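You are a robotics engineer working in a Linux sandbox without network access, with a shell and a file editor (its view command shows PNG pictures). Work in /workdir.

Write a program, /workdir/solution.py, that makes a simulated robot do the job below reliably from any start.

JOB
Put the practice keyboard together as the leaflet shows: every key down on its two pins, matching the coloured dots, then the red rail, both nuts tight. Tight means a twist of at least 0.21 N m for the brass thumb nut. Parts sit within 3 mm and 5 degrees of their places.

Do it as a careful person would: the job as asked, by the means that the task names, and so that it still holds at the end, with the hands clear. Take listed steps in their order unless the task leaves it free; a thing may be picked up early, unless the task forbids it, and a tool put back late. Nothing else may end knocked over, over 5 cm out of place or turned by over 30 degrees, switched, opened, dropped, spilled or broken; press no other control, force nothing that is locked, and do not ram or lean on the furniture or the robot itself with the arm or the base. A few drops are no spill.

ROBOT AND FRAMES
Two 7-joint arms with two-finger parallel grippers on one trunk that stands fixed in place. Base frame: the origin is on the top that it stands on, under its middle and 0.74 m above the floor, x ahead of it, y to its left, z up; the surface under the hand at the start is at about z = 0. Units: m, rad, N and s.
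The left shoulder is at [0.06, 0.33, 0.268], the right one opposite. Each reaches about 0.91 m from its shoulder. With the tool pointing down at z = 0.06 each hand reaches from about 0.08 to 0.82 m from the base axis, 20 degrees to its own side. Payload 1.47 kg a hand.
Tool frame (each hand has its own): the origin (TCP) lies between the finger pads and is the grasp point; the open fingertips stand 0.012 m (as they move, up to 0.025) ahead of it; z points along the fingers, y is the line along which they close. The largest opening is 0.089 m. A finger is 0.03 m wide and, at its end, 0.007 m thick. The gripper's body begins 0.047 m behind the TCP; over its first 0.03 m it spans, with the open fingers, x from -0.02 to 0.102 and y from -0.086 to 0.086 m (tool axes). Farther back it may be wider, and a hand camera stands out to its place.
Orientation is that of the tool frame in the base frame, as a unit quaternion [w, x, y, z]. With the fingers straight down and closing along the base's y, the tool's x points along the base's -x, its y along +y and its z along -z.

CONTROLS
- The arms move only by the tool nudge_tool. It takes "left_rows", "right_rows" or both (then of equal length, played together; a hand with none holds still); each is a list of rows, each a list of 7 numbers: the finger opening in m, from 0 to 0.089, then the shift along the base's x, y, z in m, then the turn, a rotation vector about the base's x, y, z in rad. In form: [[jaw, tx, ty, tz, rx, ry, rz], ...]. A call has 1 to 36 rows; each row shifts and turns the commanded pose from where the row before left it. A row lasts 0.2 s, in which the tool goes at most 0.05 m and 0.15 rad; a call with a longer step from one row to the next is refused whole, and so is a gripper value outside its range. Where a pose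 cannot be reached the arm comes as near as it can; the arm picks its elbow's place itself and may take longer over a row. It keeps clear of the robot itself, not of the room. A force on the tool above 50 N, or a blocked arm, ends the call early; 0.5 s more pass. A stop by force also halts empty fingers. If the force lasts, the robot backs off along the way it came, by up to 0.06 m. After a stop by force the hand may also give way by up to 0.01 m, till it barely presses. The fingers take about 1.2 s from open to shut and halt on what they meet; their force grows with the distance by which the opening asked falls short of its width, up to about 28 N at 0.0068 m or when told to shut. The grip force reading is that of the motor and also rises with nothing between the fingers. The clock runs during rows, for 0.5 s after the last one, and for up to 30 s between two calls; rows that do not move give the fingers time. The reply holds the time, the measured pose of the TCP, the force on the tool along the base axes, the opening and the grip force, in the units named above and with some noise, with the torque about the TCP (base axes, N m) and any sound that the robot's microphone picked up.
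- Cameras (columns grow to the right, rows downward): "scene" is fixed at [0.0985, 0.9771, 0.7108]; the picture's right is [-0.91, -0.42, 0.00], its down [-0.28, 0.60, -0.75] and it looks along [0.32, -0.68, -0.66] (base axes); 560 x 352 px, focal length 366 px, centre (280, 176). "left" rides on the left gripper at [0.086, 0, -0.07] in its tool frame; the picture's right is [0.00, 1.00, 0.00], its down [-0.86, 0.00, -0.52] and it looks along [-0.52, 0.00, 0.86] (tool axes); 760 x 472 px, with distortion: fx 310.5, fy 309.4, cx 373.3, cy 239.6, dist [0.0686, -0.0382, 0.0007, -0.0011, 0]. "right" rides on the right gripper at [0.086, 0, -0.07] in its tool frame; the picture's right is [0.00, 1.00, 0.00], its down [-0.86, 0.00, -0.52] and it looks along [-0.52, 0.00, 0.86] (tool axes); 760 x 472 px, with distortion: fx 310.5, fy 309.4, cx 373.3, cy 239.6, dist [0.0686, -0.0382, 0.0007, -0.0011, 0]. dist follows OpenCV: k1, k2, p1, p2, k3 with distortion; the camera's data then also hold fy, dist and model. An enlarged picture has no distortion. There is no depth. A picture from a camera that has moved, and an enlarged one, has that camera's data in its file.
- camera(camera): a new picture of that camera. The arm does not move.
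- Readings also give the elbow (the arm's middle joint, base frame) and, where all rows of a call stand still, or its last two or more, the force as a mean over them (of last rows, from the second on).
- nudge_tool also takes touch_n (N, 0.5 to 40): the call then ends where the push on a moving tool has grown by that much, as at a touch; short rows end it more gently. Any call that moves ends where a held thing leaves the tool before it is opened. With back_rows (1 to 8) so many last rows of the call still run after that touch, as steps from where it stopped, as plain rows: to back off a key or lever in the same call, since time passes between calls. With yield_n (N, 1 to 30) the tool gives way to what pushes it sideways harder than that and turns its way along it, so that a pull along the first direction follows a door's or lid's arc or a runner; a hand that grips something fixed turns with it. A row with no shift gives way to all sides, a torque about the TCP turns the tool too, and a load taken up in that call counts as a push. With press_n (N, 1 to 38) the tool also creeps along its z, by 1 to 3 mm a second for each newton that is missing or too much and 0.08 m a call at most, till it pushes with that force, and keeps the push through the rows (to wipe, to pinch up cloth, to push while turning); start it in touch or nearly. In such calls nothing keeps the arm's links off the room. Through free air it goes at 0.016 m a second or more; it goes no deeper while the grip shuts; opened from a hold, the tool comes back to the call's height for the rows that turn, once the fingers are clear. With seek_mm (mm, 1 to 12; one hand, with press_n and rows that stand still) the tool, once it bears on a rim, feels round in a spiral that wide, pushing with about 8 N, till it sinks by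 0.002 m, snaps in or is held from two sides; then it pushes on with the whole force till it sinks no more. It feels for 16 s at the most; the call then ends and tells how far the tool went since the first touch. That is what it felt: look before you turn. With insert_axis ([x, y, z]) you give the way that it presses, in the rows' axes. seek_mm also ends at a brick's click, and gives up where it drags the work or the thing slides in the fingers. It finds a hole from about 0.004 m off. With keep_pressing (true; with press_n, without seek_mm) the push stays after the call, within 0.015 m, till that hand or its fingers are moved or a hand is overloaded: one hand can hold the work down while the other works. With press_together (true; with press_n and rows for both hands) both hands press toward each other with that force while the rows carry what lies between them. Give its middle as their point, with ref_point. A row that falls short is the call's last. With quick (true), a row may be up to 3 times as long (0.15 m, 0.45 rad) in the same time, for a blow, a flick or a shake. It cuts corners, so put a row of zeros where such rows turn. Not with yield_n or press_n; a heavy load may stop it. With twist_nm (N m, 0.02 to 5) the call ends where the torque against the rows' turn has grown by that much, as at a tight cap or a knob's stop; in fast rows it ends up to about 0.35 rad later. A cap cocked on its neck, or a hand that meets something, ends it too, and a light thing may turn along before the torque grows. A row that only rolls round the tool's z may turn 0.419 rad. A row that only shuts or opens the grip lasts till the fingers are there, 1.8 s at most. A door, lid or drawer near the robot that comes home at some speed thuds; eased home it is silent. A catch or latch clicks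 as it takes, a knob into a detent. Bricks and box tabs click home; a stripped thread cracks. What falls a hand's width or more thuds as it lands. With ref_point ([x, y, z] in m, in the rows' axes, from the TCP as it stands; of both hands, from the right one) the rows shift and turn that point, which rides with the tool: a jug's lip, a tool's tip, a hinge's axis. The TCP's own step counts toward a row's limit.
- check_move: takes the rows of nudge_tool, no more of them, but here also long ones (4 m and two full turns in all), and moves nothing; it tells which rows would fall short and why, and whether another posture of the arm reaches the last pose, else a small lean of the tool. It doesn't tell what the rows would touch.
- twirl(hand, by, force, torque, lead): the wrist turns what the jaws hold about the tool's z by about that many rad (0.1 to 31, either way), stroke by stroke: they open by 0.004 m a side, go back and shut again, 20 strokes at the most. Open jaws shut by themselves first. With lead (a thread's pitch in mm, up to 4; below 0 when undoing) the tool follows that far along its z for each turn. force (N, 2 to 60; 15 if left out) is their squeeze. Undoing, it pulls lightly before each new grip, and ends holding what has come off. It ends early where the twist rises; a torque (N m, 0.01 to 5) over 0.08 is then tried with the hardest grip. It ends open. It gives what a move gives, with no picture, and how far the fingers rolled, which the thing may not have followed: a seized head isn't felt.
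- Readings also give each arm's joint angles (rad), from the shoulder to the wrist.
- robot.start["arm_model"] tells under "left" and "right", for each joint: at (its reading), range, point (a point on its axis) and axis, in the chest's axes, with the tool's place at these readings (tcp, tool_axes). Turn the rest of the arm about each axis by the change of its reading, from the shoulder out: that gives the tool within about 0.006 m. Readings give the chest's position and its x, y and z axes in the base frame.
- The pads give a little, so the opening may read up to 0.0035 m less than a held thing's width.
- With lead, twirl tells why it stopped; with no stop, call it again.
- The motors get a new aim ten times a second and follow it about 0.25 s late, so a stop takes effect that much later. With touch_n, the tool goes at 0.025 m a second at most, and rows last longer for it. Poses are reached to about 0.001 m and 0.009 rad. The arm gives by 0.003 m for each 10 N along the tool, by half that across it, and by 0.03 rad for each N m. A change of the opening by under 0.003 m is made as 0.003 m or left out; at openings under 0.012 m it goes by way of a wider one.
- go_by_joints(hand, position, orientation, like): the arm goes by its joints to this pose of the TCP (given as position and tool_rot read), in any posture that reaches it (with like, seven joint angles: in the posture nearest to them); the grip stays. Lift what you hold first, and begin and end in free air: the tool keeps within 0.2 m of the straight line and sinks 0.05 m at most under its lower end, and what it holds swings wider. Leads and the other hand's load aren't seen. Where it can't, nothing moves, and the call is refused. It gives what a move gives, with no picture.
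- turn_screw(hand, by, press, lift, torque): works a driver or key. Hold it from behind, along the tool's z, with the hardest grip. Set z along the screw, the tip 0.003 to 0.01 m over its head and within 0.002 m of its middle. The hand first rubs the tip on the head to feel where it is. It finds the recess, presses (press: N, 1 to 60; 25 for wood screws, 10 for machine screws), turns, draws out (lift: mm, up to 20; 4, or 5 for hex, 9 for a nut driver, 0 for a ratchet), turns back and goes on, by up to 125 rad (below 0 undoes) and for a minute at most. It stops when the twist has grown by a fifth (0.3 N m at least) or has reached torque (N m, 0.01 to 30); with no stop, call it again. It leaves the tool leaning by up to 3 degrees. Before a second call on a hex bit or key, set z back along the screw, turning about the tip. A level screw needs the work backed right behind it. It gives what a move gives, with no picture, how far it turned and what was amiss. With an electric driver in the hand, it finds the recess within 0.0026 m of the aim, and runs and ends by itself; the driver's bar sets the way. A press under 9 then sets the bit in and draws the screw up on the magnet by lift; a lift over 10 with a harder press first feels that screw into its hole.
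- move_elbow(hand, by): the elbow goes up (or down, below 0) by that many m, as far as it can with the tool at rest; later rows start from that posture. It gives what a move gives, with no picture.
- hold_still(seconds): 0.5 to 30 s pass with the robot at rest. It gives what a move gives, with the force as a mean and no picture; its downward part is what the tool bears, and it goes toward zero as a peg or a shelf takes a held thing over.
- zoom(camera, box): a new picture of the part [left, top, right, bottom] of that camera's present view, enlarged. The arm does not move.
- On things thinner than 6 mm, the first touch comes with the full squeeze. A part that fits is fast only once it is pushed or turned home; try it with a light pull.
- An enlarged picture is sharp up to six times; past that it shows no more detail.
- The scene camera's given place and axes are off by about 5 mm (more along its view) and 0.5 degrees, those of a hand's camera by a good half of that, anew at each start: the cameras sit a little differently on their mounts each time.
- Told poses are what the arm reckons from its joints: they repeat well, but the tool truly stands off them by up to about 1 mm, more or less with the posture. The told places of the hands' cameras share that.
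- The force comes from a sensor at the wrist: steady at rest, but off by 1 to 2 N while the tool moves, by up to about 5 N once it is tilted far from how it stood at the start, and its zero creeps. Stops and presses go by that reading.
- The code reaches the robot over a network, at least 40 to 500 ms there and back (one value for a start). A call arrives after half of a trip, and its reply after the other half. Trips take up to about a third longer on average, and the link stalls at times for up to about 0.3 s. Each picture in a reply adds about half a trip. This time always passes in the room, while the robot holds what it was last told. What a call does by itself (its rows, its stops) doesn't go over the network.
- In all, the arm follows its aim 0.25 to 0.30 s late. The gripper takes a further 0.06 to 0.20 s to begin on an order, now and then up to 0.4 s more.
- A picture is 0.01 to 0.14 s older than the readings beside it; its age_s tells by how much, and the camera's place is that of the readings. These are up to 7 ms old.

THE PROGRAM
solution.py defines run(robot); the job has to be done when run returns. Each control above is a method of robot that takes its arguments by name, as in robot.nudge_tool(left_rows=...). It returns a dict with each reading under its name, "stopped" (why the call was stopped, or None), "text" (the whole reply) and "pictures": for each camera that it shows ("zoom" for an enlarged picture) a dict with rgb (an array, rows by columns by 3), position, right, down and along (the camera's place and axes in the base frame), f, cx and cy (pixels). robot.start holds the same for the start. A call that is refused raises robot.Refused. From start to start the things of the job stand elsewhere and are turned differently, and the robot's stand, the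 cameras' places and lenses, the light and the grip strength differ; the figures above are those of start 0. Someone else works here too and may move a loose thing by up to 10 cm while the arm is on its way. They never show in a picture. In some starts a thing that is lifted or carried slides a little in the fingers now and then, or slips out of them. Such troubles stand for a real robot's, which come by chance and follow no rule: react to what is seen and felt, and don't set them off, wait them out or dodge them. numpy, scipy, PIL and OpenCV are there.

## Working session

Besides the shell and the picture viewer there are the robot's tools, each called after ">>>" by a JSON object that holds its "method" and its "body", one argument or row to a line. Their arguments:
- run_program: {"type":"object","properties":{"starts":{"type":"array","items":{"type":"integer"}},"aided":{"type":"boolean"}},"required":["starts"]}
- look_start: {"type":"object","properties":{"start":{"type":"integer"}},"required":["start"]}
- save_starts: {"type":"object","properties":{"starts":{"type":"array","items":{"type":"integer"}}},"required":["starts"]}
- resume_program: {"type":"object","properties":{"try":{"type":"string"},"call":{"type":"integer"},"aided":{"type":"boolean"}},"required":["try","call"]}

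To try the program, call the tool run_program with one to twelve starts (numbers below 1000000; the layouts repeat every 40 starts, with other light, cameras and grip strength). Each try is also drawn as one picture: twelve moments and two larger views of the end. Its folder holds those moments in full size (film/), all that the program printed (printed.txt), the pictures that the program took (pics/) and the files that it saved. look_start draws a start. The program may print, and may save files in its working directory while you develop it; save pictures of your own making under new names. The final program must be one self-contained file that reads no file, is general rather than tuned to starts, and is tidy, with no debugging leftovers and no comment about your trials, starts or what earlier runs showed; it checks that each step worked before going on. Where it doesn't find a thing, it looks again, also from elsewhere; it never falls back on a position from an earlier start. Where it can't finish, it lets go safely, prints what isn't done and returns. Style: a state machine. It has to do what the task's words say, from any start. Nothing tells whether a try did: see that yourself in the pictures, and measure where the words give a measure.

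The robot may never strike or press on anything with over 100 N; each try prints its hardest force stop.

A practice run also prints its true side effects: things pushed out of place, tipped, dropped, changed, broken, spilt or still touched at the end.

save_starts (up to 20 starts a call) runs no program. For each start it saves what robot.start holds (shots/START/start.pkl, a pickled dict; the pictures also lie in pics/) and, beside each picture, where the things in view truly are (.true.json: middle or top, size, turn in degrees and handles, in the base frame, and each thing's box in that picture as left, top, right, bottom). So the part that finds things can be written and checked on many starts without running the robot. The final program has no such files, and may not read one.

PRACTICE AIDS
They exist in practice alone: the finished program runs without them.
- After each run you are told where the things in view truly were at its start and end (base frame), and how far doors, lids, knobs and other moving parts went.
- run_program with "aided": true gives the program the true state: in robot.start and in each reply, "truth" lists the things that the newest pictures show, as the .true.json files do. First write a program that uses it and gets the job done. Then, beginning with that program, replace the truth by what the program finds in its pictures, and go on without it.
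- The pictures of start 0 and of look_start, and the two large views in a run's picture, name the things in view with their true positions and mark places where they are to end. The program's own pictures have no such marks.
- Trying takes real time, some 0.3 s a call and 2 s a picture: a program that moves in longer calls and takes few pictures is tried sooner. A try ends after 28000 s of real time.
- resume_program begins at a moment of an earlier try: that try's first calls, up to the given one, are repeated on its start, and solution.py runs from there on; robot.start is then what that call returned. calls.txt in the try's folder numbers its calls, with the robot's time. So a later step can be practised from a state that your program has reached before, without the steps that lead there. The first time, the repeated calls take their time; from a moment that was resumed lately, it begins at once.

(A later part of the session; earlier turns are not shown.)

```bash
cd /workdir && ls && ls -d runs/0* | tail -5 && wc -l src/*.py && awk 'length>120' src/*.py && cat dev.py && cat x_log.py
```

```text
dev.py
e1.py
ed.py
geo.py
hs.py
lay.py
log.txt
m1.py
m2.pkl
m2.py
m3.py
m4.py
m5.py
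mkresume.py
mont.py
pics
runs
shots
solution.py
src
src_025
src_028
src_030
src_034
src_036
src_044
src_046
start0
summ.py
t1.py
t10.py
t11.py
t12.py
t13.py
t14.py
t15.py
t16.py
t17.py
t18.py
t19.py
t2.py
t20.py
t21.py
t22.py
t23.py
t24.py
t25.py
t26.py
t27.py
t28.py
t29.py
t3.py
t30.py
t31.py
t32.py
t33.py
t33s.py
t34.py
t35.py
t36.py
t37.py
t38.py
t39.py
t4.py
t45.py
t46.py
t47.py
t48.py
t5.py
t50.py
t51.py
t52.py
t53.py
t54.py
t55.py
t6.py
t7.py
t8.py
t9.py
v
x_cam.py
x_drop.py
x_dropper.py
x_key.py
x_log.py
x_map.py
x_nut.py
x_nutdrop.py
x_nutdrop_.py
x_post.py
x_prof.py
x_reach.py
x_reach2.py
x_step.py
x_stop1.py
x_stop2.py
x_tmp.py
x_under.py
x_wig.py
xdbg.py
xlib.py
runs/047_start136
runs/047_start138
runs/047_start140
runs/047_start141
runs/053_start135
    90 src/a_base.py
   278 src/b_shapes.py
   446 src/c_vision.py
   274 src/d_arm.py
   252 src/e_job.py
   724 src/f_machine.py
  2064 total
import glob,sys,json,pickle,types,numpy as np,cv2
def build(extra=''):
    s=''.join(open(f).read() for f in sorted(glob.glob('/workdir/src/[a-y]_*.py')))
    if extra:
        for a in("short = (apply(inverse(self.frame)","off = apply(inverse(seat)"):
            assert s.count(a)==1,a; s=s.replace(a,'self.'+a.split()[0]+' = '+a)
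    return s+extra
S=types.ModuleType('S'); sys.modules['S']=S; exec(compile(build(),'sol','exec'),S.__dict__)
def loadpic(f):
    if f.endswith('.pkl'): return pickle.load(open(f,'rb'))
    p=json.load(open(f[:-4]+'.json')); p['rgb']=cv2.imread(f)[...,::-1].copy(); return p
def view(f,opening=.0888,mount=np.zeros(6),wb=True):
    g=S.white_balance(loadpic(f.rsplit('/',1)[0]+'/000_'+f.split('_')[-1])) if wb else np.ones(3,np.float32)
    p=loadpic(f); T=np.eye(4); T[:3,:3]=S.Rotation.from_matrix(np.array([p['right'],p['down'],p['along']]).T).as_matrix(); T[:3,3]=p['position']
    COH=S.pose((-0.086,0,0.07),pitch=-0.545)@np.array([[0,1,0,0],[1,0,0,0],[0,0,-1,0],[0,0,0,1]],float)
    return S.View(p,T@S.inverse(COH),opening,np.array(mount,float),g)
def f6(T): v=S.step_between(np.eye(4),T); return "["+" ".join(f"{x*1e3:.2f}" for x in v[:3])+" | "+" ".join(f"{x*1e3:.1f}" for x in v[3:])+"]"
def pics(run): return sorted(glob.glob(f'/workdir/runs/{run}/pics/*.png'),key=lambda f:(int(f.split('/')[-1].split('_')[0]),f))
def draw(view,items,scale=2,mask=False):
    im=cv2.resize(np.clip(view.rgb,0,255).astype(np.uint8)[...,::-1],None,fx=scale,fy=scale,interpolation=cv2.INTER_CUBIC)
    if mask:
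        m=cv2.resize(view.clear.astype(np.uint8),None,fx=scale,fy=scale,interpolation=cv2.INTER_NEAREST)==0; im[m]=im[m]//2+np.array([0,0,90],np.uint8)
    for kind,P in items:
        rim,at,*_=S.edge_candidates(view,S.SHAPES[kind],S.inverse(view.camera)@P,.001,[])
        for u,v in at: cv2.circle(im,(int(((u+.5)*scale-.5)*16),int(((v+.5)*scale-.5)*16)),16,(255,0,255),-1,cv2.LINE_AA,4)
    return im
if __name__=='__main__':
    open('/workdir/solution.py','w').write(build(open(sys.argv[1]).read() if len(sys.argv)>1 else ''))

import time
np.set_printoptions(suppress=True,linewidth=200,precision=2)
def f6(T): v=step_between(np.eye(4),T); return "["+" ".join(f"{x*1e3:.1f}" for x in v[:3])+" | "+" ".join(f"{x*1e3:.0f}" for x in v[3:])+"]"
def rpy(T): return np.degrees(Rotation.from_matrix(T[:3,:3]).as_euler('ZYX')).round(0)
def extra(r): return [l for l in r['text'].split('\n') if not l.startswith(('left_','right_','chest','t:','truth','stops so far','stopped in','left joints','right joints'))]
LOG=open('log.txt','w')
def log(*a): print(*a,file=LOG,flush=True)
class Counting:
    def __init__(s,r): s.r=r; s.n=0; s.p=0; s.start=r.start; s.Refused=r.Refused; s.t=0; s.truth=None; s.grip=0
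    def __getattr__(s,name):
        f=getattr(s.r,name)
        def g(**k):
            s.n+=1
            try: out=f(**k)
            except s.Refused as e: log('      ! REFUSED',name,e); raise
            s.t=out.get('t',s.t); s.grip=max(s.grip,out.get('left_gripper_force',0),out.get('right_gripper_force',0))
            if name=='camera':
                s.p+=1; s.truth=out.get('truth')
                for t in s.truth or []:
                    key=(t['name'],tuple(np.round(np.array(t['centre'])*100)),round(t['tilt']/10))
                    if t['tilt']>=3 and key not in SEEN and CUR[1].held is None and 'leaflet' not in t['name']: SEEN.add(key); log('      ? tilted',s.p+2,t['name'],t['centre'],t['yaw'],t['tilt'])
            if name=='check_move' and 'every row is in reach' not in out: log('      ~ check',out['text'][:170].replace('\n',' '))
            if name=='go_by_joints': log('      ~ joints',np.round(out[k['hand']+'_joint angles'],1))
            if name not in('camera','zoom','check_move') and (extra(out) or out['stopped']): log('      !',s.n,name,(out['stopped'] or '').split('; the comm')[0][:110],[e[:200] for e in extra(out)],np.round(out[CUR[1].arm.name+'_position'],3))
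            return out
        return g
def _wrap():
    global refit,detect,search,find_mount_error,find_anyhow
    r0,d0,s0,m0,a0=refit,detect,search,find_mount_error,find_anyhow; quiet=[0]
    def say(w,kind,guess,s): log(f'    p{CUR[0].p+2} {w} {kind} {f6(inverse(guess)@s.pose)} sh {s.share:.2f} e {s.ends:.2f} n {s.count} col {s.colour:.2f}')
    def refit(view,kind,guess,*a,**k):
        s=r0(view,kind,guess,*a,**k)
        if not quiet[0] and k.get('glare',True) and not (SEQ and SEQ[-1] in('locate','hunt','calibrate')): say('fit',kind,guess,s)
        return s
    def search(view,kind,guess,*a,**k):
        quiet[0]+=1; s=s0(view,kind,guess,*a,**k); quiet[0]-=1; (SEQ[-1]=='calibrate' and s.share>.72) or say('search',kind,guess,s); return s
    def find_anyhow(views,kind,points):
        s=a0(views,kind,points); log(f'    p{CUR[0].p+2} anyhow {kind}',(s.middle*1e3).round(0),rpy(s.pose) if kind!='nut' else f'az {np.degrees(np.arctan2(s.pose[1,2],s.pose[0,2])):.0f} tilt {np.degrees(np.arccos(np.clip(s.pose[2,2],-1,1))):.0f}',f'{s.colour:.2f} {s.count:.0f}'); return s
    def find_mount_error(*a):
        out=m0(*a); log('    mount',out[0]*1e3,f6(out[1]),out[2],len(a[0])); return out
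    def detect(view,kind,centre=None,radius=.5,*a,**k):
        quiet[0]+=1; out=d0(view,kind,centre,radius,*a,**k); quiet[0]-=1
        if centre is not None: log(f'    p{CUR[0].p+2} detect {kind}',' ; '.join(f'{f6(s.pose)} {s.share:.2f} {s.count} {s.colour:.2f}' for s in out[:6] if s.share>.4))
        return out
    for st in State:
        def mk(f,name):
            def g(self):
                a=self.arm; SEQ.append(name)
                log(f'{name} call {self.robot.n} t {self.robot.t}',self.step.name,a.name,'elbow z',a.reading('elbow')[2],a.reading('joint angles').round(1))
                if name=='hunt':
                    import pickle; pickle.dump(dict(p=self.robot.p+3,loose=[(s.kind,s.pose,s.astray) for s in self.loose],frame=self.frame,lead=self.leads[-1],fit=[s.fitted for s in self.steps],foreign=self.foreign,mount={b.name:b.mount_error for b in self.arms}),open(f'hunt{self.robot.n}.pkl','wb'))
                if name=='choose':
                    import pickle,zlib; open(f'state{self.robot.n}.z','wb').write(zlib.compress(pickle.dumps(dict(p=self.robot.p+3,loose=[(s.kind,s.pose,s.share,s.ends,s.count,s.colour,s.astray) for s in self.loose],frame=self.frame,leads=self.leads,fit=[s.fitted for s in self.steps],foreign=self.foreign,viewed=self.viewed,bare=self.bare,field=self.field,unfound=self.unfound,arm=self.arm.name,mount={b.name:b.mount_error for b in self.arms}))))
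                n0=self.robot.n
                out=f(self); a=self.arm
                if name=='hunt':
                    H=pickle.load(open(f'hunt{n0}.pkl','rb')); H.update(q=self.robot.p+3,truth=self.robot.truth,found=[(s.kind,s.pose,s.astray) for s in self.loose]); pickle.dump(H,open(f'hunt{n0}.pkl','wb'))
                    for t in self.robot.truth or []:
                        if 'nut' in t['name'] and self.step.kind=='nut': log('      ? truth nut',t['centre'],t['yaw'],t['tilt'])
                if name=='survey': log('    '+' ; '.join(f'{s.kind} {s.pose[0,3]:.3f} {s.pose[1,3]:.3f} {np.degrees(heading(s.pose)):.0f} {s.share:.2f} {s.colour:.2f}' for s in self.loose))
                if name in('survey','hunt'): log('    missing',dict(self.missing()),'astray',[s.kind for s in self.loose if s.astray])
                if name in('choose','locate') and out in(State.LOCATE,State.GRASP,State.PUSH): p=self.plan; g=p.grasp; log(f'    plan {p.part.kind} {p.arm.name} cost {p.cost:.2f} open {p.opening:.4f} w {g.width:.4f} along {g.along:.3f} roll {p.roll} q {g.quarter} left {np.degrees(np.arccos(min(g.lying[2,2],1))) if g.width else 0:.0f} {g.stroke if not g.width else str()}',p.hand[:3,3].round(3)*1e3,rpy(p.hand),'SHIFT' if p.seat is None else '')
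                if name in('lower','grasp','carry','tighten','handover','shift'): log('    F',a.reading('force'),a.reading('ft_torque'),'w',a.opening,'held',f6(self.plan.grasp.hand@self.held) if self.held is not None else '',f'short {getattr(self,"short",0)*1e3:.1f}' if name=='lower' else '',out.name)
                if name=='tighten': log('    pushes',*PUSH); PUSH.clear()
                if name=='inspect': log('    off',np.abs(self.off[:,:2]).max(0)*1e3,(self.off[:,2].min()*1e3).round(1),(self.off[:,2].max()*1e3).round(1),out.name)
                return out
            return g
        setattr(Assembly,st.name.lower(),mk(getattr(Assembly,st.name.lower()),st.name.lower()))
_follow=Arm.follow
def follow(self,poses,**k):
    ok=_follow(self,poses,**k)
    if 'press_n' in k: log('      ~ stir',f6(inverse(poses[-1])@self.hand),self.reading('force'))
    if 'twist_nm' in k: PUSH.append(int(round(np.linalg.norm(self.reading('force')[:2]))))
    if not ok and not self.reply['stopped'] and 'press_n' not in k: log('      ~ miss',self.name,f6(inverse(poses[-1])@self.hand),self.reading('force'))
    return ok
Arm.follow=follow
PUSH=[];CUR=[];SEQ=[];SEEN=set()
_wrap()
def run(robot):
    r=Counting(robot); CUR.append(r); A=Assembly(r); CUR.append(A); t=time.time(); A.run()
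    print('fitted',sum(s.fitted for s in A.steps),{k[:4]:v for k,v in Counter(SEQ).items()},'grip',r.grip,f'real {time.time()-t:.0f} cpu {time.process_time():.0f}')
```

```bash
cd /workdir && cp -r src src_054 && python3 dev.py x_log.py && python3 -c "import ast;ast.parse(open('solution.py').read())" && df -h /workdir | tail -1 && cat summ.py
```

```text
/dev/vda        252G  3.7G   78G   5% /
import sys,re,glob
def summ(run,most=14):
    L=open(f'runs/{run}/log.txt').read().split('\n'); st=''; out=[]; last=None
    for n,l in enumerate(L):
        if l and l[0]!=' ': st=' '.join(l.split(' elbow')[0].split()[:1]+l.split(' elbow')[0].split()[5:])
        if l.startswith('      !') and 'move_elbow' in l: continue
        if l.startswith('      !') and 'as much as was asked' in l: continue
        if l.startswith('      !') and 'tighten' in st and 'twist' in l: continue
        if l.startswith(('      !','      ?')) or ('short' in l and 'CARRY' in l) or (l.startswith('    off') and 'CHOOSE' not in l):
            t=re.sub(r'nudge_tool |hand out of reach, approached as far as the arm can: row \d+ |\(1 is at the shoulder\)|stopped in ','',l.strip())
            if 'short' in l and 'CARRY' in l: t=t[t.index('held'):]
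            key=(st.split()[0],re.sub(r'[-\d. ]+','',t)[:50])
            if key!=last and key not in [o[0] for o in out[-3:]] or 'left the' in t: out.append((key,f'{n+1} {st}: {t[:190]}'))
            last=key
    print('==',run)
    for k,o in out[:most]: print('  ',o)
for r in sys.argv[1:]:
    for d in sorted(glob.glob(f'runs/{r}*')): summ(d[5:])
```

>>> {"method": "run_program", "body": {
  "starts": [132,138,142,143,144,145,147,148,150,151,152,153],
  "aided": true
}}

```text
start 132: the program ran to its end; ended at 1674 s after 694 calls; force stops 0; side effects: none; picture: runs/054_start132/film.png
truly, at the start (base frame, m): key frame middle [0.371, -0.104, 0.042], turned -88.0 degrees; white c key middle [0.368, -0.423, 0.011], turned -93.0 degrees; white d key middle [0.39, 0.13, 0.011], turned -90.0 degrees; white e key middle [0.465, -0.262, 0.011], turned -94.0 degrees; white f key middle [0.194, -0.548, 0.011], turned -95.0 degrees; white g key middle [0.378, 0.05, 0.011], turned -91.0 degrees; white a key middle [0.351, -0.371, 0.011], turned -88.0 degrees; white b key middle [0.379, 0.343, 0.011], turned -101.0 degrees; white top c key middle [0.39, 0.215, 0.011], turned -90.0 degrees; black key middle [0.132, 0.125, 0.017], turned -96.0 degrees; black key middle [0.416, 0.173, 0.017], turned -90.0 degrees; black key middle [0.391, 0.267, 0.017], turned -91.0 degrees; black key middle [0.424, -0.319, 0.017], turned -95.0 degrees; black key middle [0.287, -0.481, 0.017], turned -89.0 degrees; key stop rail middle [0.141, -0.069, 0.007], turned -83.0 degrees; brass thumb nut middle [0.154, 0.22, 0.008], turned -37.0 degrees
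truly, at the end (base frame, m): key frame middle [0.371, -0.104, 0.042], turned -88.0 degrees; white c key middle [0.374, -0.022, 0.042], turned -88.0 degrees; white d key middle [0.374, -0.045, 0.042], turned -88.0 degrees; white e key middle [0.374, -0.069, 0.042], turned -88.0 degrees; white f key middle [0.375, -0.093, 0.042], turned -88.0 degrees; white g key middle [0.377, -0.116, 0.042], turned -88.0 degrees; white a key middle [0.377, -0.139, 0.042], turned -88.0 degrees; white b key middle [0.379, -0.163, 0.042], turned -88.0 degrees; white top c key middle [0.38, -0.186, 0.042], turned -88.0 degrees; black key middle [0.4, -0.058, 0.048], turned -88.0 degrees; black key middle [0.402, -0.153, 0.048], turned -87.0 degrees; black key middle [0.402, -0.127, 0.048], turned -88.0 degrees; black key middle [0.398, -0.031, 0.048], turned -88.0 degrees; black key middle [0.401, -0.1, 0.048], turned -88.0 degrees; key stop rail middle [0.45, -0.102, 0.064], turned 92.0 degrees; brass thumb nut middle [0.447, 0.003, 0.079], turned 139.0 degrees
fitted 16 {'orie': 1, 'cali': 1, 'surv': 1, 'choo': 24, 'loca': 20, 'gras': 20, 'carr': 18, 'lowe': 17, 'rele': 16, 'insp': 16, 'reco': 1, 'hunt': 2, 'hand': 1, 'shif': 2, 'tigh': 2, 'fini': 1} grip 20.6 real 1845 cpu 107

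start 138: the program ran to its end; ended at 1332 s after 630 calls; force stops 0; side effects: none; picture: runs/054_start138/film.png
truly, at the start (base frame, m): key frame middle [0.416, -0.133, 0.042], turned -74.0 degrees; white c key middle [0.302, -0.406, 0.011], turned -89.0 degrees; white d key middle [0.374, 0.139, 0.011], turned -91.0 degrees; white e key middle [0.222, -0.568, 0.011], turned -86.0 degrees; white f key middle [0.347, -0.484, 0.011], turned -89.0 degrees; white g key middle [0.39, 0.044, 0.011], turned -90.0 degrees; white a key middle [0.371, -0.355, 0.011], turned -87.0 degrees; white b key middle [0.312, 0.372, 0.011], turned 64.0 degrees; white top c key middle [0.39, 0.215, 0.011], turned -90.0 degrees; black key middle [0.381, 0.086, 0.017], turned -92.0 degrees; black key middle [0.42, 0.175, 0.017], turned 89.0 degrees; black key middle [0.412, 0.266, 0.017], turned -86.0 degrees; black key middle [0.445, -0.311, 0.017], turned -90.0 degrees; black key middle [0.416, -0.441, 0.017], turned -90.0 degrees; key stop rail middle [0.121, 0.105, 0.007], turned 88.0 degrees; brass thumb nut middle [0.166, -0.057, 0.008], turned 41.0 degrees
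truly, at the end (base frame, m): key frame middle [0.415, -0.133, 0.042], turned -74.0 degrees; white c key middle [0.399, -0.052, 0.042], turned -74.0 degrees; white d key middle [0.405, -0.075, 0.042], turned -74.0 degrees; white e key middle [0.411, -0.098, 0.042], turned -74.0 degrees; white f key middle [0.418, -0.12, 0.042], turned -74.0 degrees; white g key middle [0.424, -0.143, 0.042], turned -74.0 degrees; white a key middle [0.43, -0.165, 0.042], turned -74.0 degrees; white b key middle [0.436, -0.188, 0.042], turned -74.0 degrees; white top c key middle [0.443, -0.21, 0.042], turned -74.0 degrees; black key middle [0.445, -0.121, 0.048], turned -74.0 degrees; black key middle [0.459, -0.173, 0.048], turned -74.0 degrees; black key middle [0.452, -0.147, 0.048], turned -74.0 degrees; black key middle [0.426, -0.054, 0.048], turned -74.0 degrees; black key middle [0.431, -0.082, 0.048], turned -74.0 degrees; key stop rail middle [0.492, -0.111, 0.064], turned 106.0 degrees; brass thumb nut middle [0.464, -0.011, 0.079], turned 34.0 degrees
fitted 16 {'orie': 1, 'cali': 1, 'surv': 1, 'choo': 19, 'loca': 17, 'gras': 17, 'carr': 18, 'lowe': 17, 'rele': 16, 'insp': 16, 'reco': 1, 'hunt': 1, 'tigh': 2, 'fini': 1} grip 28.7 real 1540 cpu 79

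start 142: the program ran to its end; ended at 1498 s after 642 calls; force stops 0; side effects: none; picture: runs/054_start142/film.png
truly, at the start (base frame, m): key frame middle [0.421, -0.064, 0.042], turned -92.0 degrees; white c key middle [0.414, -0.344, 0.011], turned -89.0 degrees; white d key middle [0.39, 0.18, 0.011], turned -90.0 degrees; white e key middle [0.39, -0.214, 0.011], turned -90.0 degrees; white f key middle [0.429, -0.483, 0.011], turned -95.0 degrees; white g key middle [0.39, 0.094, 0.011], turned -90.0 degrees; white a key middle [0.402, -0.3, 0.011], turned -92.0 degrees; white b key middle [0.319, 0.335, 0.011], turned 86.0 degrees; white top c key middle [0.39, 0.263, 0.011], turned -91.0 degrees; black key middle [0.393, 0.139, 0.017], turned -93.0 degrees; black key middle [0.411, 0.222, 0.017], turned -88.0 degrees; black key middle [0.22, 0.402, 0.017], turned -93.0 degrees; black key middle [0.423, -0.259, 0.017], turned -91.0 degrees; black key middle [0.418, -0.412, 0.017], turned -80.0 degrees; key stop rail middle [0.19, -0.092, 0.007], turned -88.0 degrees; brass thumb nut middle [0.221, 0.165, 0.008], turned 163.0 degrees
truly, at the end (base frame, m): key frame middle [0.421, -0.064, 0.042], turned -92.0 degrees; white c key middle [0.43, 0.018, 0.042], turned -92.0 degrees; white d key middle [0.429, -0.005, 0.042], turned -92.0 degrees; white e key middle [0.428, -0.029, 0.042], turned -92.0 degrees; white f key middle [0.426, -0.052, 0.042], turned -92.0 degrees; white g key middle [0.427, -0.076, 0.042], turned -92.0 degrees; white a key middle [0.426, -0.099, 0.042], turned -92.0 degrees; white b key middle [0.425, -0.123, 0.042], turned -92.0 degrees; white top c key middle [0.424, -0.146, 0.042], turned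 -92.0 degrees; black key middle [0.454, 0.008, 0.048], turned -92.0 degrees; black key middle [0.451, -0.089, 0.048], turned -92.0 degrees; black key middle [0.449, -0.115, 0.048], turned -92.0 degrees; black key middle [0.454, -0.02, 0.048], turned -92.0 degrees; black key middle [0.452, -0.062, 0.048], turned -92.0 degrees; key stop rail middle [0.5, -0.067, 0.064], turned -92.0 degrees; brass thumb nut middle [0.505, 0.037, 0.079], turned 129.0 degrees
fitted 16 {'orie': 1, 'cali': 1, 'surv': 1, 'choo': 22, 'loca': 20, 'gras': 19, 'carr': 17, 'lowe': 16, 'rele': 16, 'insp': 16, 'reco': 1, 'hunt': 1, 'tigh': 2, 'shif': 1, 'fini': 1} grip 28.6 real 1713 cpu 94

start 143: the program ran to its end; ended at 1517 s after 696 calls; force stops 0; side effects: none; picture: runs/054_start143/film.png
truly, at the start (base frame, m): key frame middle [0.43, -0.007, 0.042], turned -90.0 degrees; white c key middle [0.383, -0.299, 0.011], turned -91.0 degrees; white d key middle [0.38, 0.231, 0.011], turned -94.0 degrees; white e key middle [0.426, -0.153, 0.011], turned -92.0 degrees; white f key middle [0.345, -0.445, 0.011], turned -91.0 degrees; white g key middle [0.39, 0.142, 0.011], turned -91.0 degrees; white a key middle [0.446, -0.249, 0.011], turned -91.0 degrees; white b key middle [0.317, 0.397, 0.011], turned -85.0 degrees; white top c key middle [0.183, 0.204, 0.011], turned 7.0 degrees; black key middle [0.416, 0.187, 0.017], turned -90.0 degrees; black key middle [0.416, 0.273, 0.017], turned -90.0 degrees; black key middle [0.314, 0.496, 0.017], turned -98.0 degrees; black key middle [0.433, -0.207, 0.017], turned -94.0 degrees; black key middle [0.416, -0.382, 0.017], turned -83.0 degrees; key stop rail middle [0.139, -0.144, 0.007], turned -75.0 degrees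; brass thumb nut middle [0.421, 0.333, 0.008], turned 44.0 degrees
truly, at the end (base frame, m): key frame middle [0.43, -0.007, 0.042], turned -90.0 degrees; white c key middle [0.436, 0.075, 0.042], turned -90.0 degrees; white d key middle [0.436, 0.052, 0.042], turned -90.0 degrees; white e key middle [0.435, 0.028, 0.042], turned -90.0 degrees; white f key middle [0.435, 0.005, 0.042], turned -90.0 degrees; white g key middle [0.436, -0.019, 0.042], turned -90.0 degrees; white a key middle [0.435, -0.042, 0.042], turned -90.0 degrees; white b key middle [0.436, -0.066, 0.042], turned -90.0 degrees; white top c key middle [0.436, -0.089, 0.042], turned -90.0 degrees; black key middle [0.46, 0.066, 0.048], turned -90.0 degrees; black key middle [0.462, 0.038, 0.048], turned -90.0 degrees; black key middle [0.461, -0.057, 0.048], turned -90.0 degrees; black key middle [0.462, -0.004, 0.048], turned -90.0 degrees; black key middle [0.461, -0.031, 0.048], turned -90.0 degrees; key stop rail middle [0.509, -0.008, 0.064], turned 90.0 degrees; brass thumb nut middle [0.51, 0.097, 0.079], turned 13.0 degrees
fitted 16 {'orie': 1, 'cali': 1, 'surv': 1, 'choo': 22, 'loca': 20, 'gras': 19, 'carr': 18, 'lowe': 17, 'rele': 16, 'insp': 16, 'reco': 1, 'hunt': 1, 'shif': 2, 'tigh': 2, 'fini': 1} grip 28.6 real 1724 cpu 95

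start 144: the program ran to its end; ended at 1310 s after 636 calls; force stops 0; side effects: none; picture: runs/054_start144/film.png
truly, at the start (base frame, m): key frame middle [0.419, 0.086, 0.042], turned -89.0 degrees; white c key middle [0.409, -0.211, 0.011], turned -90.0 degrees; white d key middle [0.339, 0.33, 0.011], turned -93.0 degrees; white e key middle [0.348, -0.068, 0.011], turned -90.0 degrees; white f key middle [0.478, -0.366, 0.011], turned 104.0 degrees; white g key middle [0.386, 0.244, 0.011], turned -87.0 degrees; white a key middle [0.482, -0.154, 0.011], turned -90.0 degrees; white b key middle [0.332, 0.495, 0.011], turned -87.0 degrees; white top c key middle [0.331, 0.416, 0.011], turned -92.0 degrees; black key middle [0.416, 0.287, 0.017], turned -90.0 degrees; black key middle [0.416, 0.373, 0.017], turned -90.0 degrees; black key middle [0.382, 0.587, 0.017], turned 104.0 degrees; black key middle [0.436, -0.103, 0.017], turned 88.0 degrees; black key middle [0.402, -0.301, 0.017], turned -90.0 degrees; key stop rail middle [0.156, 0.119, 0.007], turned 91.0 degrees; brass thumb nut middle [0.21, 0.267, 0.008], turned 101.0 degrees
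truly, at the end (base frame, m): key frame middle [0.419, 0.086, 0.042], turned -89.0 degrees; white c key middle [0.423, 0.168, 0.042], turned -89.0 degrees; white d key middle [0.423, 0.145, 0.042], turned -89.0 degrees; white e key middle [0.424, 0.121, 0.042], turned -89.0 degrees; white f key middle [0.425, 0.098, 0.042], turned -89.0 degrees; white g key middle [0.425, 0.075, 0.042], turned -89.0 degrees; white a key middle [0.425, 0.051, 0.042], turned -89.0 degrees; white b key middle [0.426, 0.028, 0.042], turned -89.0 degrees; white top c key middle [0.425, 0.004, 0.042], turned -89.0 degrees; black key middle [0.448, 0.16, 0.048], turned -89.0 degrees; black key middle [0.449, 0.131, 0.048], turned -89.0 degrees; black key middle [0.45, 0.09, 0.048], turned -89.0 degrees; black key middle [0.45, 0.036, 0.048], turned -89.0 degrees; black key middle [0.449, 0.063, 0.048], turned -89.0 degrees; key stop rail middle [0.499, 0.088, 0.064], turned 91.0 degrees; brass thumb nut middle [0.497, 0.192, 0.079], turned 155.0 degrees
fitted 16 {'orie': 1, 'cali': 1, 'surv': 1, 'choo': 21, 'hunt': 2, 'loca': 18, 'gras': 18, 'carr': 16, 'lowe': 16, 'rele': 16, 'insp': 16, 'tigh': 3, 'shif': 1, 'reco': 1, 'fini': 1} grip 27.7 real 1508 cpu 105

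start 145: the program ran to its end; ended at 1337 s after 660 calls; force stops 0; side effects: none; picture: runs/054_start145/film.png
truly, at the start (base frame, m): key frame middle [0.398, -0.113, 0.042], turned -91.0 degrees; white c key middle [0.511, -0.353, 0.011], turned -90.0 degrees; white d key middle [0.39, 0.13, 0.011], turned -90.0 degrees; white e key middle [0.456, -0.264, 0.011], turned -94.0 degrees; white f key middle [0.404, -0.487, 0.011], turned -96.0 degrees; white g key middle [0.1, 0.12, 0.011], turned -111.0 degrees; white a key middle [0.322, -0.573, 0.011], turned -78.0 degrees; white b key middle [0.322, 0.362, 0.011], turned 74.0 degrees; white top c key middle [0.375, 0.213, 0.011], turned -92.0 degrees; black key middle [0.412, 0.064, 0.017], turned 82.0 degrees; black key middle [0.409, 0.167, 0.017], turned -92.0 degrees; black key middle [0.401, 0.264, 0.017], turned -88.0 degrees; black key middle [0.393, -0.318, 0.017], turned -91.0 degrees; black key middle [0.434, -0.405, 0.017], turned -97.0 degrees; key stop rail middle [0.202, -0.113, 0.007], turned -95.0 degrees; brass thumb nut middle [0.129, 0.018, 0.008], turned 48.0 degrees
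truly, at the end (base frame, m): key frame middle [0.398, -0.113, 0.042], turned -91.0 degrees; white c key middle [0.405, -0.031, 0.042], turned -91.0 degrees; white d key middle [0.405, -0.054, 0.042], turned -91.0 degrees; white e key middle [0.405, -0.078, 0.042], turned -91.0 degrees; white f key middle [0.404, -0.102, 0.042], turned -91.0 degrees; white g key middle [0.403, -0.125, 0.042], turned -91.0 degrees; white a key middle [0.402, -0.148, 0.042], turned -91.0 degrees; white b key middle [0.403, -0.172, 0.042], turned -91.0 degrees; white top c key middle [0.403, -0.195, 0.042], turned -91.0 degrees; black key middle [0.428, -0.11, 0.048], turned -91.0 degrees; black key middle [0.428, -0.137, 0.048], turned -91.0 degrees; black key middle [0.428, -0.164, 0.048], turned -91.0 degrees; black key middle [0.429, -0.041, 0.048], turned -91.0 degrees; black key middle [0.43, -0.069, 0.048], turned -91.0 degrees; key stop rail middle [0.478, -0.115, 0.064], turned -91.0 degrees; brass thumb nut middle [0.48, -0.01, 0.079], turned -7.0 degrees
fitted 16 {'orie': 1, 'cali': 1, 'surv': 1, 'choo': 19, 'loca': 18, 'gras': 18, 'carr': 17, 'lowe': 17, 'rele': 16, 'insp': 16, 'shif': 2, 'tigh': 2, 'fini': 1} grip 26.7 real 1572 cpu 91

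start 147: the program ran to its end; ended at 1444 s after 706 calls; force stops 0; side effects: none; picture: runs/054_start147/film.png
truly, at the start (base frame, m): key frame middle [0.445, 0.094, 0.042], turned -88.0 degrees; white c key middle [0.4, -0.19, 0.011], turned -91.0 degrees; white d key middle [0.384, 0.314, 0.011], turned -89.0 degrees; white e key middle [0.401, -0.075, 0.011], turned -80.0 degrees; white f key middle [0.392, -0.277, 0.011], turned -91.0 degrees; white g key middle [0.39, 0.244, 0.011], turned -90.0 degrees; white a key middle [0.382, -0.144, 0.011], turned -88.0 degrees; white b key middle [0.378, 0.541, 0.011], turned 93.0 degrees; white top c key middle [0.39, 0.409, 0.011], turned -89.0 degrees; black key middle [0.404, 0.275, 0.017], turned 89.0 degrees; black key middle [0.405, 0.366, 0.017], turned -93.0 degrees; black key middle [0.377, 0.475, 0.017], turned -101.0 degrees; black key middle [0.364, -0.342, 0.017], turned -87.0 degrees; black key middle [0.415, -0.241, 0.017], turned -90.0 degrees; key stop rail middle [0.17, 0.126, 0.007], turned -83.0 degrees; brass thumb nut middle [0.254, 0.178, 0.008], turned -160.0 degrees
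truly, at the end (base frame, m): key frame middle [0.445, 0.094, 0.042], turned -88.0 degrees; white c key middle [0.447, 0.176, 0.042], turned -88.0 degrees; white d key middle [0.448, 0.153, 0.042], turned -88.0 degrees; white e key middle [0.449, 0.13, 0.042], turned -87.0 degrees; white f key middle [0.45, 0.106, 0.042], turned -88.0 degrees; white g key middle [0.451, 0.082, 0.042], turned -88.0 degrees; white a key middle [0.452, 0.059, 0.042], turned -88.0 degrees; white b key middle [0.453, 0.035, 0.042], turned -88.0 degrees; white top c key middle [0.454, 0.012, 0.042], turned -87.0 degrees; black key middle [0.476, 0.099, 0.048], turned -87.0 degrees; black key middle [0.472, 0.168, 0.048], turned -88.0 degrees; black key middle [0.474, 0.139, 0.048], turned -88.0 degrees; black key middle [0.479, 0.045, 0.048], turned -88.0 degrees; black key middle [0.478, 0.071, 0.048], turned -88.0 degrees; key stop rail middle [0.526, 0.097, 0.064], turned -88.0 degrees; brass thumb nut middle [0.529, -0.007, 0.079], turned 117.0 degrees
fitted 16 {'orie': 1, 'cali': 1, 'surv': 1, 'choo': 23, 'loca': 19, 'gras': 20, 'carr': 18, 'lowe': 16, 'rele': 16, 'insp': 19, 'reco': 2, 'hunt': 2, 'shif': 2, 'hand': 1, 'tigh': 2, 'fini': 1} grip 28.6 real 1765 cpu 119

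start 148: the program ran to its end; ended at 1327 s after 638 calls; force stops 0; side effects: none; picture: runs/054_start148/film.png
truly, at the start (base frame, m): key frame middle [0.44, -0.016, 0.042], turned -92.0 degrees; white c key middle [0.4, -0.298, 0.011], turned -88.0 degrees; white d key middle [0.36, 0.211, 0.011], turned -90.0 degrees; white e key middle [0.39, -0.164, 0.011], turned -90.0 degrees; white f key middle [0.461, -0.403, 0.011], turned 92.0 degrees; white g key middle [0.191, 0.347, 0.011], turned -177.0 degrees; white a key middle [0.39, -0.25, 0.011], turned -90.0 degrees; white b key middle [0.387, 0.404, 0.011], turned -96.0 degrees; white top c key middle [0.385, 0.333, 0.011], turned -94.0 degrees; black key middle [0.33, 0.168, 0.017], turned 86.0 degrees; black key middle [0.416, 0.25, 0.017], turned -91.0 degrees; black key middle [0.405, 0.491, 0.017], turned -96.0 degrees; black key middle [0.42, -0.205, 0.017], turned -95.0 degrees; black key middle [0.401, -0.356, 0.017], turned -86.0 degrees; key stop rail middle [0.176, -0.04, 0.007], turned -84.0 degrees; brass thumb nut middle [0.172, 0.17, 0.008], turned 58.0 degrees
truly, at the end (base frame, m): key frame middle [0.44, -0.016, 0.042], turned -93.0 degrees; white c key middle [0.45, 0.065, 0.042], turned -93.0 degrees; white d key middle [0.449, 0.042, 0.042], turned -93.0 degrees; white e key middle [0.448, 0.018, 0.042], turned -93.0 degrees; white f key middle [0.446, -0.005, 0.042], turned -93.0 degrees; white g key middle [0.445, -0.028, 0.042], turned -92.0 degrees; white a key middle [0.444, -0.052, 0.042], turned -93.0 degrees; white b key middle [0.443, -0.075, 0.042], turned -92.0 degrees; white top c key middle [0.443, -0.099, 0.042], turned -93.0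 degrees; black key middle [0.468, -0.068, 0.048], turned -92.0 degrees; black key middle [0.473, 0.055, 0.048], turned -93.0 degrees; black key middle [0.473, 0.027, 0.048], turned -93.0 degrees; black key middle [0.47, -0.015, 0.048], turned -93.0 degrees; black key middle [0.47, -0.041, 0.048], turned -92.0 degrees; key stop rail middle [0.519, -0.02, 0.064], turned -93.0 degrees; brass thumb nut middle [0.525, 0.084, 0.079], turned -41.0 degrees
fitted 16 {'orie': 1, 'cali': 1, 'surv': 1, 'choo': 19, 'loca': 18, 'gras': 18, 'carr': 16, 'lowe': 16, 'rele': 16, 'insp': 16, 'shif': 2, 'tigh': 2, 'fini': 1} grip 28.5 real 1590 cpu 84

start 150: the program ran to its end; ended at 1371 s after 690 calls; force stops 0; side effects: none; picture: runs/054_start150/film.png
truly, at the start (base frame, m): key frame middle [0.434, -0.012, 0.042], turned -94.0 degrees; white c key middle [0.407, -0.303, 0.011], turned -90.0 degrees; white d key middle [0.361, 0.207, 0.011], turned -83.0 degrees; white e key middle [0.377, -0.168, 0.011], turned -90.0 degrees; white f key middle [0.408, -0.398, 0.011], turned -90.0 degrees; white g key middle [0.374, 0.146, 0.011], turned -93.0 degrees; white a key middle [0.379, -0.249, 0.011], turned -91.0 degrees; white b key middle [0.316, 0.447, 0.011], turned 93.0 degrees; white top c key middle [0.325, 0.317, 0.011], turned -87.0 degrees; black key middle [0.118, 0.115, 0.017], turned -21.0 degrees; black key middle [0.407, 0.262, 0.017], turned -92.0 degrees; black key middle [0.403, 0.393, 0.017], turned -90.0 degrees; black key middle [0.415, -0.207, 0.017], turned -90.0 degrees; black key middle [0.396, -0.354, 0.017], turned -85.0 degrees; key stop rail middle [0.205, -0.05, 0.007], turned -90.0 degrees; brass thumb nut middle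 [0.184, 0.255, 0.008], turned -174.0 degrees
truly, at the end (base frame, m): key frame middle [0.434, -0.012, 0.042], turned -94.0 degrees; white c key middle [0.445, 0.069, 0.042], turned -94.0 degrees; white d key middle [0.444, 0.046, 0.042], turned -94.0 degrees; white e key middle [0.442, 0.022, 0.042], turned -94.0 degrees; white f key middle [0.441, -0.001, 0.042], turned -94.0 degrees; white g key middle [0.438, -0.024, 0.042], turned -94.0 degrees; white a key middle [0.438, -0.048, 0.042], turned -94.0 degrees; white b key middle [0.437, -0.071, 0.042], turned -94.0 degrees; white top c key middle [0.435, -0.094, 0.042], turned -93.0 degrees; black key middle [0.462, -0.064, 0.048], turned -94.0 degrees; black key middle [0.469, 0.058, 0.048], turned -94.0 degrees; black key middle [0.468, 0.031, 0.048], turned -94.0 degrees; black key middle [0.466, -0.011, 0.048], turned -94.0 degrees; black key middle [0.463, -0.038, 0.048], turned -94.0 degrees; key stop rail middle [0.514, -0.018, 0.064], turned -94.0 degrees; brass thumb nut middle [0.507, -0.121, 0.079], turned 15.0 degrees
fitted 16 {'orie': 1, 'cali': 1, 'surv': 1, 'choo': 21, 'loca': 18, 'gras': 18, 'carr': 19, 'lowe': 18, 'rele': 16, 'insp': 16, 'reco': 2, 'hunt': 1, 'tigh': 2, 'shif': 1, 'fini': 1} grip 28.6 real 1646 cpu 88

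start 151: the program ran to its end; ended at 1622 s after 694 calls; force stops 0; side effects: none; picture: runs/054_start151/film.png
truly, at the start (base frame, m): key frame middle [0.441, -0.016, 0.042], turned -93.0 degrees; white c key middle [0.373, -0.293, 0.011], turned -89.0 degrees; white d key middle [0.39, 0.23, 0.011], turned -90.0 degrees; white e key middle [0.39, -0.164, 0.011], turned -90.0 degrees; white f key middle [0.39, -0.384, 0.011], turned -90.0 degrees; white g key middle [0.383, 0.144, 0.011], turned -89.0 degrees; white a key middle [0.367, -0.242, 0.011], turned -91.0 degrees; white b key middle [0.392, 0.404, 0.011], turned -90.0 degrees; white top c key middle [0.372, 0.484, 0.011], turned -107.0 degrees; black key middle [0.409, 0.186, 0.017], turned -93.0 degrees; black key middle [0.277, 0.312, 0.017], turned -82.0 degrees; black key middle [0.409, 0.367, 0.017], turned -88.0 degrees; black key middle [0.415, -0.207, 0.017], turned -90.0 degrees; black key middle [0.354, -0.345, 0.017], turned -87.0 degrees; key stop rail middle [0.173, 0.139, 0.007], turned -73.0 degrees; brass thumb nut middle [0.151, -0.13, 0.008], turned 62.0 degrees
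truly, at the end (base frame, m): key frame middle [0.441, -0.016, 0.042], turned -93.0 degrees; white c key middle [0.451, 0.066, 0.042], turned -93.0 degrees; white d key middle [0.449, 0.043, 0.042], turned -92.0 degrees; white e key middle [0.448, 0.019, 0.042], turned -93.0 degrees; white f key middle [0.447, -0.004, 0.042], turned -93.0 degrees; white g key middle [0.447, -0.028, 0.042], turned -93.0 degrees; white a key middle [0.445, -0.051, 0.042], turned -93.0 degrees; white b key middle [0.445, -0.075, 0.042], turned -93.0 degrees; white top c key middle [0.443, -0.098, 0.042], turned -93.0 degrees; black key middle [0.475, 0.056, 0.048], turned -93.0 degrees; black key middle [0.471, -0.068, 0.048], turned -93.0 degrees; black key middle [0.472, -0.041, 0.048], turned -93.0 degrees; black key middle [0.472, -0.014, 0.048], turned -93.0 degrees; black key middle [0.475, 0.027, 0.048], turned -93.0 degrees; key stop rail middle [0.522, -0.02, 0.064], turned -93.0 degrees; brass thumb nut middle [0.526, 0.084, 0.079], turned 90.0 degrees
fitted 16 {'orie': 1, 'cali': 1, 'surv': 1, 'choo': 22, 'loca': 20, 'gras': 18, 'carr': 20, 'lowe': 17, 'rele': 16, 'insp': 16, 'reco': 3, 'shif': 1, 'hunt': 1, 'tigh': 2, 'fini': 1} grip 28.6 real 1865 cpu 88

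start 152: the program ran to its end; ended at 1334 s after 670 calls; force stops 0; side effects: none; picture: runs/054_start152/film.png
truly, at the start (base frame, m): key frame middle [0.352, 0.148, 0.042], turned -88.0 degrees; white c key middle [0.34, -0.148, 0.011], turned -90.0 degrees; white d key middle [0.321, 0.384, 0.011], turned -92.0 degrees; white e key middle [0.327, -0.018, 0.011], turned -87.0 degrees; white f key middle [0.422, -0.257, 0.011], turned -99.0 degrees; white g key middle [0.34, 0.294, 0.011], turned -90.0 degrees; white a key middle [0.291, -0.098, 0.011], turned 94.0 degrees; white b key middle [0.169, 0.597, 0.011], turned -105.0 degrees; white top c key middle [0.325, 0.466, 0.011], turned -88.0 degrees; black key middle [0.268, 0.343, 0.017], turned -90.0 degrees; black key middle [0.366, 0.423, 0.017], turned -90.0 degrees; black key middle [0.349, 0.523, 0.017], turned -93.0 degrees; black key middle [0.365, -0.057, 0.017], turned -90.0 degrees; black key middle [0.404, -0.194, 0.017], turned -89.0 degrees; key stop rail middle [0.165, 0.134, 0.007], turned -90.0 degrees; brass thumb nut middle [0.114, 0.195, 0.008], turned -15.0 degrees
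truly, at the end (base frame, m): key frame middle [0.352, 0.148, 0.042], turned -87.0 degrees; white c key middle [0.354, 0.23, 0.042], turned -87.0 degrees; white d key middle [0.356, 0.207, 0.042], turned -87.0 degrees; white e key middle [0.356, 0.183, 0.042], turned -87.0 degrees; white f key middle [0.357, 0.16, 0.042], turned -88.0 degrees; white g key middle [0.358, 0.137, 0.042], turned -87.0 degrees; white a key middle [0.36, 0.113, 0.042], turned -88.0 degrees; white b key middle [0.36, 0.089, 0.042], turned -88.0 degrees; white top c key middle [0.361, 0.066, 0.042], turned -87.0 degrees; black key middle [0.384, 0.153, 0.048], turned -87.0 degrees; black key middle [0.38, 0.222, 0.048], turned -87.0 degrees; black key middle [0.381, 0.194, 0.048], turned -87.0 degrees; black key middle [0.385, 0.126, 0.048], turned -87.0 degrees; black key middle [0.384, 0.099, 0.048], turned -88.0 degrees; key stop rail middle [0.431, 0.152, 0.064], turned -87.0 degrees; brass thumb nut middle [0.427, 0.255, 0.079], turned -130.0 degrees
fitted 16 {'orie': 1, 'cali': 1, 'surv': 1, 'choo': 19, 'loca': 18, 'gras': 18, 'carr': 16, 'lowe': 16, 'rele': 16, 'insp': 16, 'shif': 2, 'tigh': 2, 'fini': 1} grip 28.7 real 1617 cpu 92

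start 153: the program ran to its end; ended at 1328 s after 647 calls; force stops 0; side effects: none; picture: runs/054_start153/film.png
truly, at the start (base frame, m): key frame middle [0.442, 0.14, 0.042], turned -92.0 degrees; white c key middle [0.39, -0.148, 0.011], turned -90.0 degrees; white d key middle [0.383, 0.375, 0.011], turned -89.0 degrees; white e key middle [0.353, -0.019, 0.011], turned -85.0 degrees; white f key middle [0.436, -0.267, 0.011], turned 84.0 degrees; white g key middle [0.39, 0.294, 0.011], turned -90.0 degrees; white a key middle [0.322, -0.084, 0.011], turned 88.0 degrees; white b key middle [0.289, 0.611, 0.011], turned -58.0 degrees; white top c key middle [0.39, 0.465, 0.011], turned -90.0 degrees; black key middle [0.416, 0.337, 0.017], turned -90.0 degrees; black key middle [0.395, 0.429, 0.017], turned -88.0 degrees; black key middle [0.416, 0.508, 0.017], turned -90.0 degrees; black key middle [0.11, -0.085, 0.017], turned -16.0 degrees; black key middle [0.419, -0.211, 0.017], turned -88.0 degrees; key stop rail middle [0.223, 0.149, 0.007], turned -98.0 degrees; brass thumb nut middle [0.104, 0.152, 0.008], turned 169.0 degrees
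truly, at the end (base frame, m): key frame middle [0.442, 0.14, 0.042], turned -92.0 degrees; white c key middle [0.451, 0.222, 0.042], turned -92.0 degrees; white d key middle [0.45, 0.199, 0.042], turned -92.0 degrees; white e key middle [0.449, 0.175, 0.042], turned -92.0 degrees; white f key middle [0.448, 0.151, 0.042], turned -92.0 degrees; white g key middle [0.447, 0.128, 0.042], turned -92.0 degrees; white a key middle [0.446, 0.104, 0.042], turned -92.0 degrees; white b key middle [0.445, 0.081, 0.042], turned -92.0 degrees; white top c key middle [0.444, 0.057, 0.042], turned -92.0 degrees; black key middle [0.476, 0.211, 0.048], turned -93.0 degrees; black key middle [0.475, 0.183, 0.048], turned -92.0 degrees; black key middle [0.473, 0.142, 0.048], turned -92.0 degrees; black key middle [0.471, 0.088, 0.048], turned -93.0 degrees; black key middle [0.472, 0.116, 0.048], turned -92.0 degrees; key stop rail middle [0.522, 0.137, 0.064], turned -92.0 degrees; brass thumb nut middle [0.518, 0.033, 0.079], turned 69.0 degrees
fitted 16 {'orie': 1, 'cali': 1, 'surv': 1, 'choo': 20, 'loca': 18, 'gras': 18, 'carr': 17, 'reco': 1, 'hunt': 1, 'lowe': 16, 'rele': 16, 'insp': 16, 'shif': 1, 'tigh': 2, 'fini': 1} grip 28.8 real 1563 cpu 79
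```

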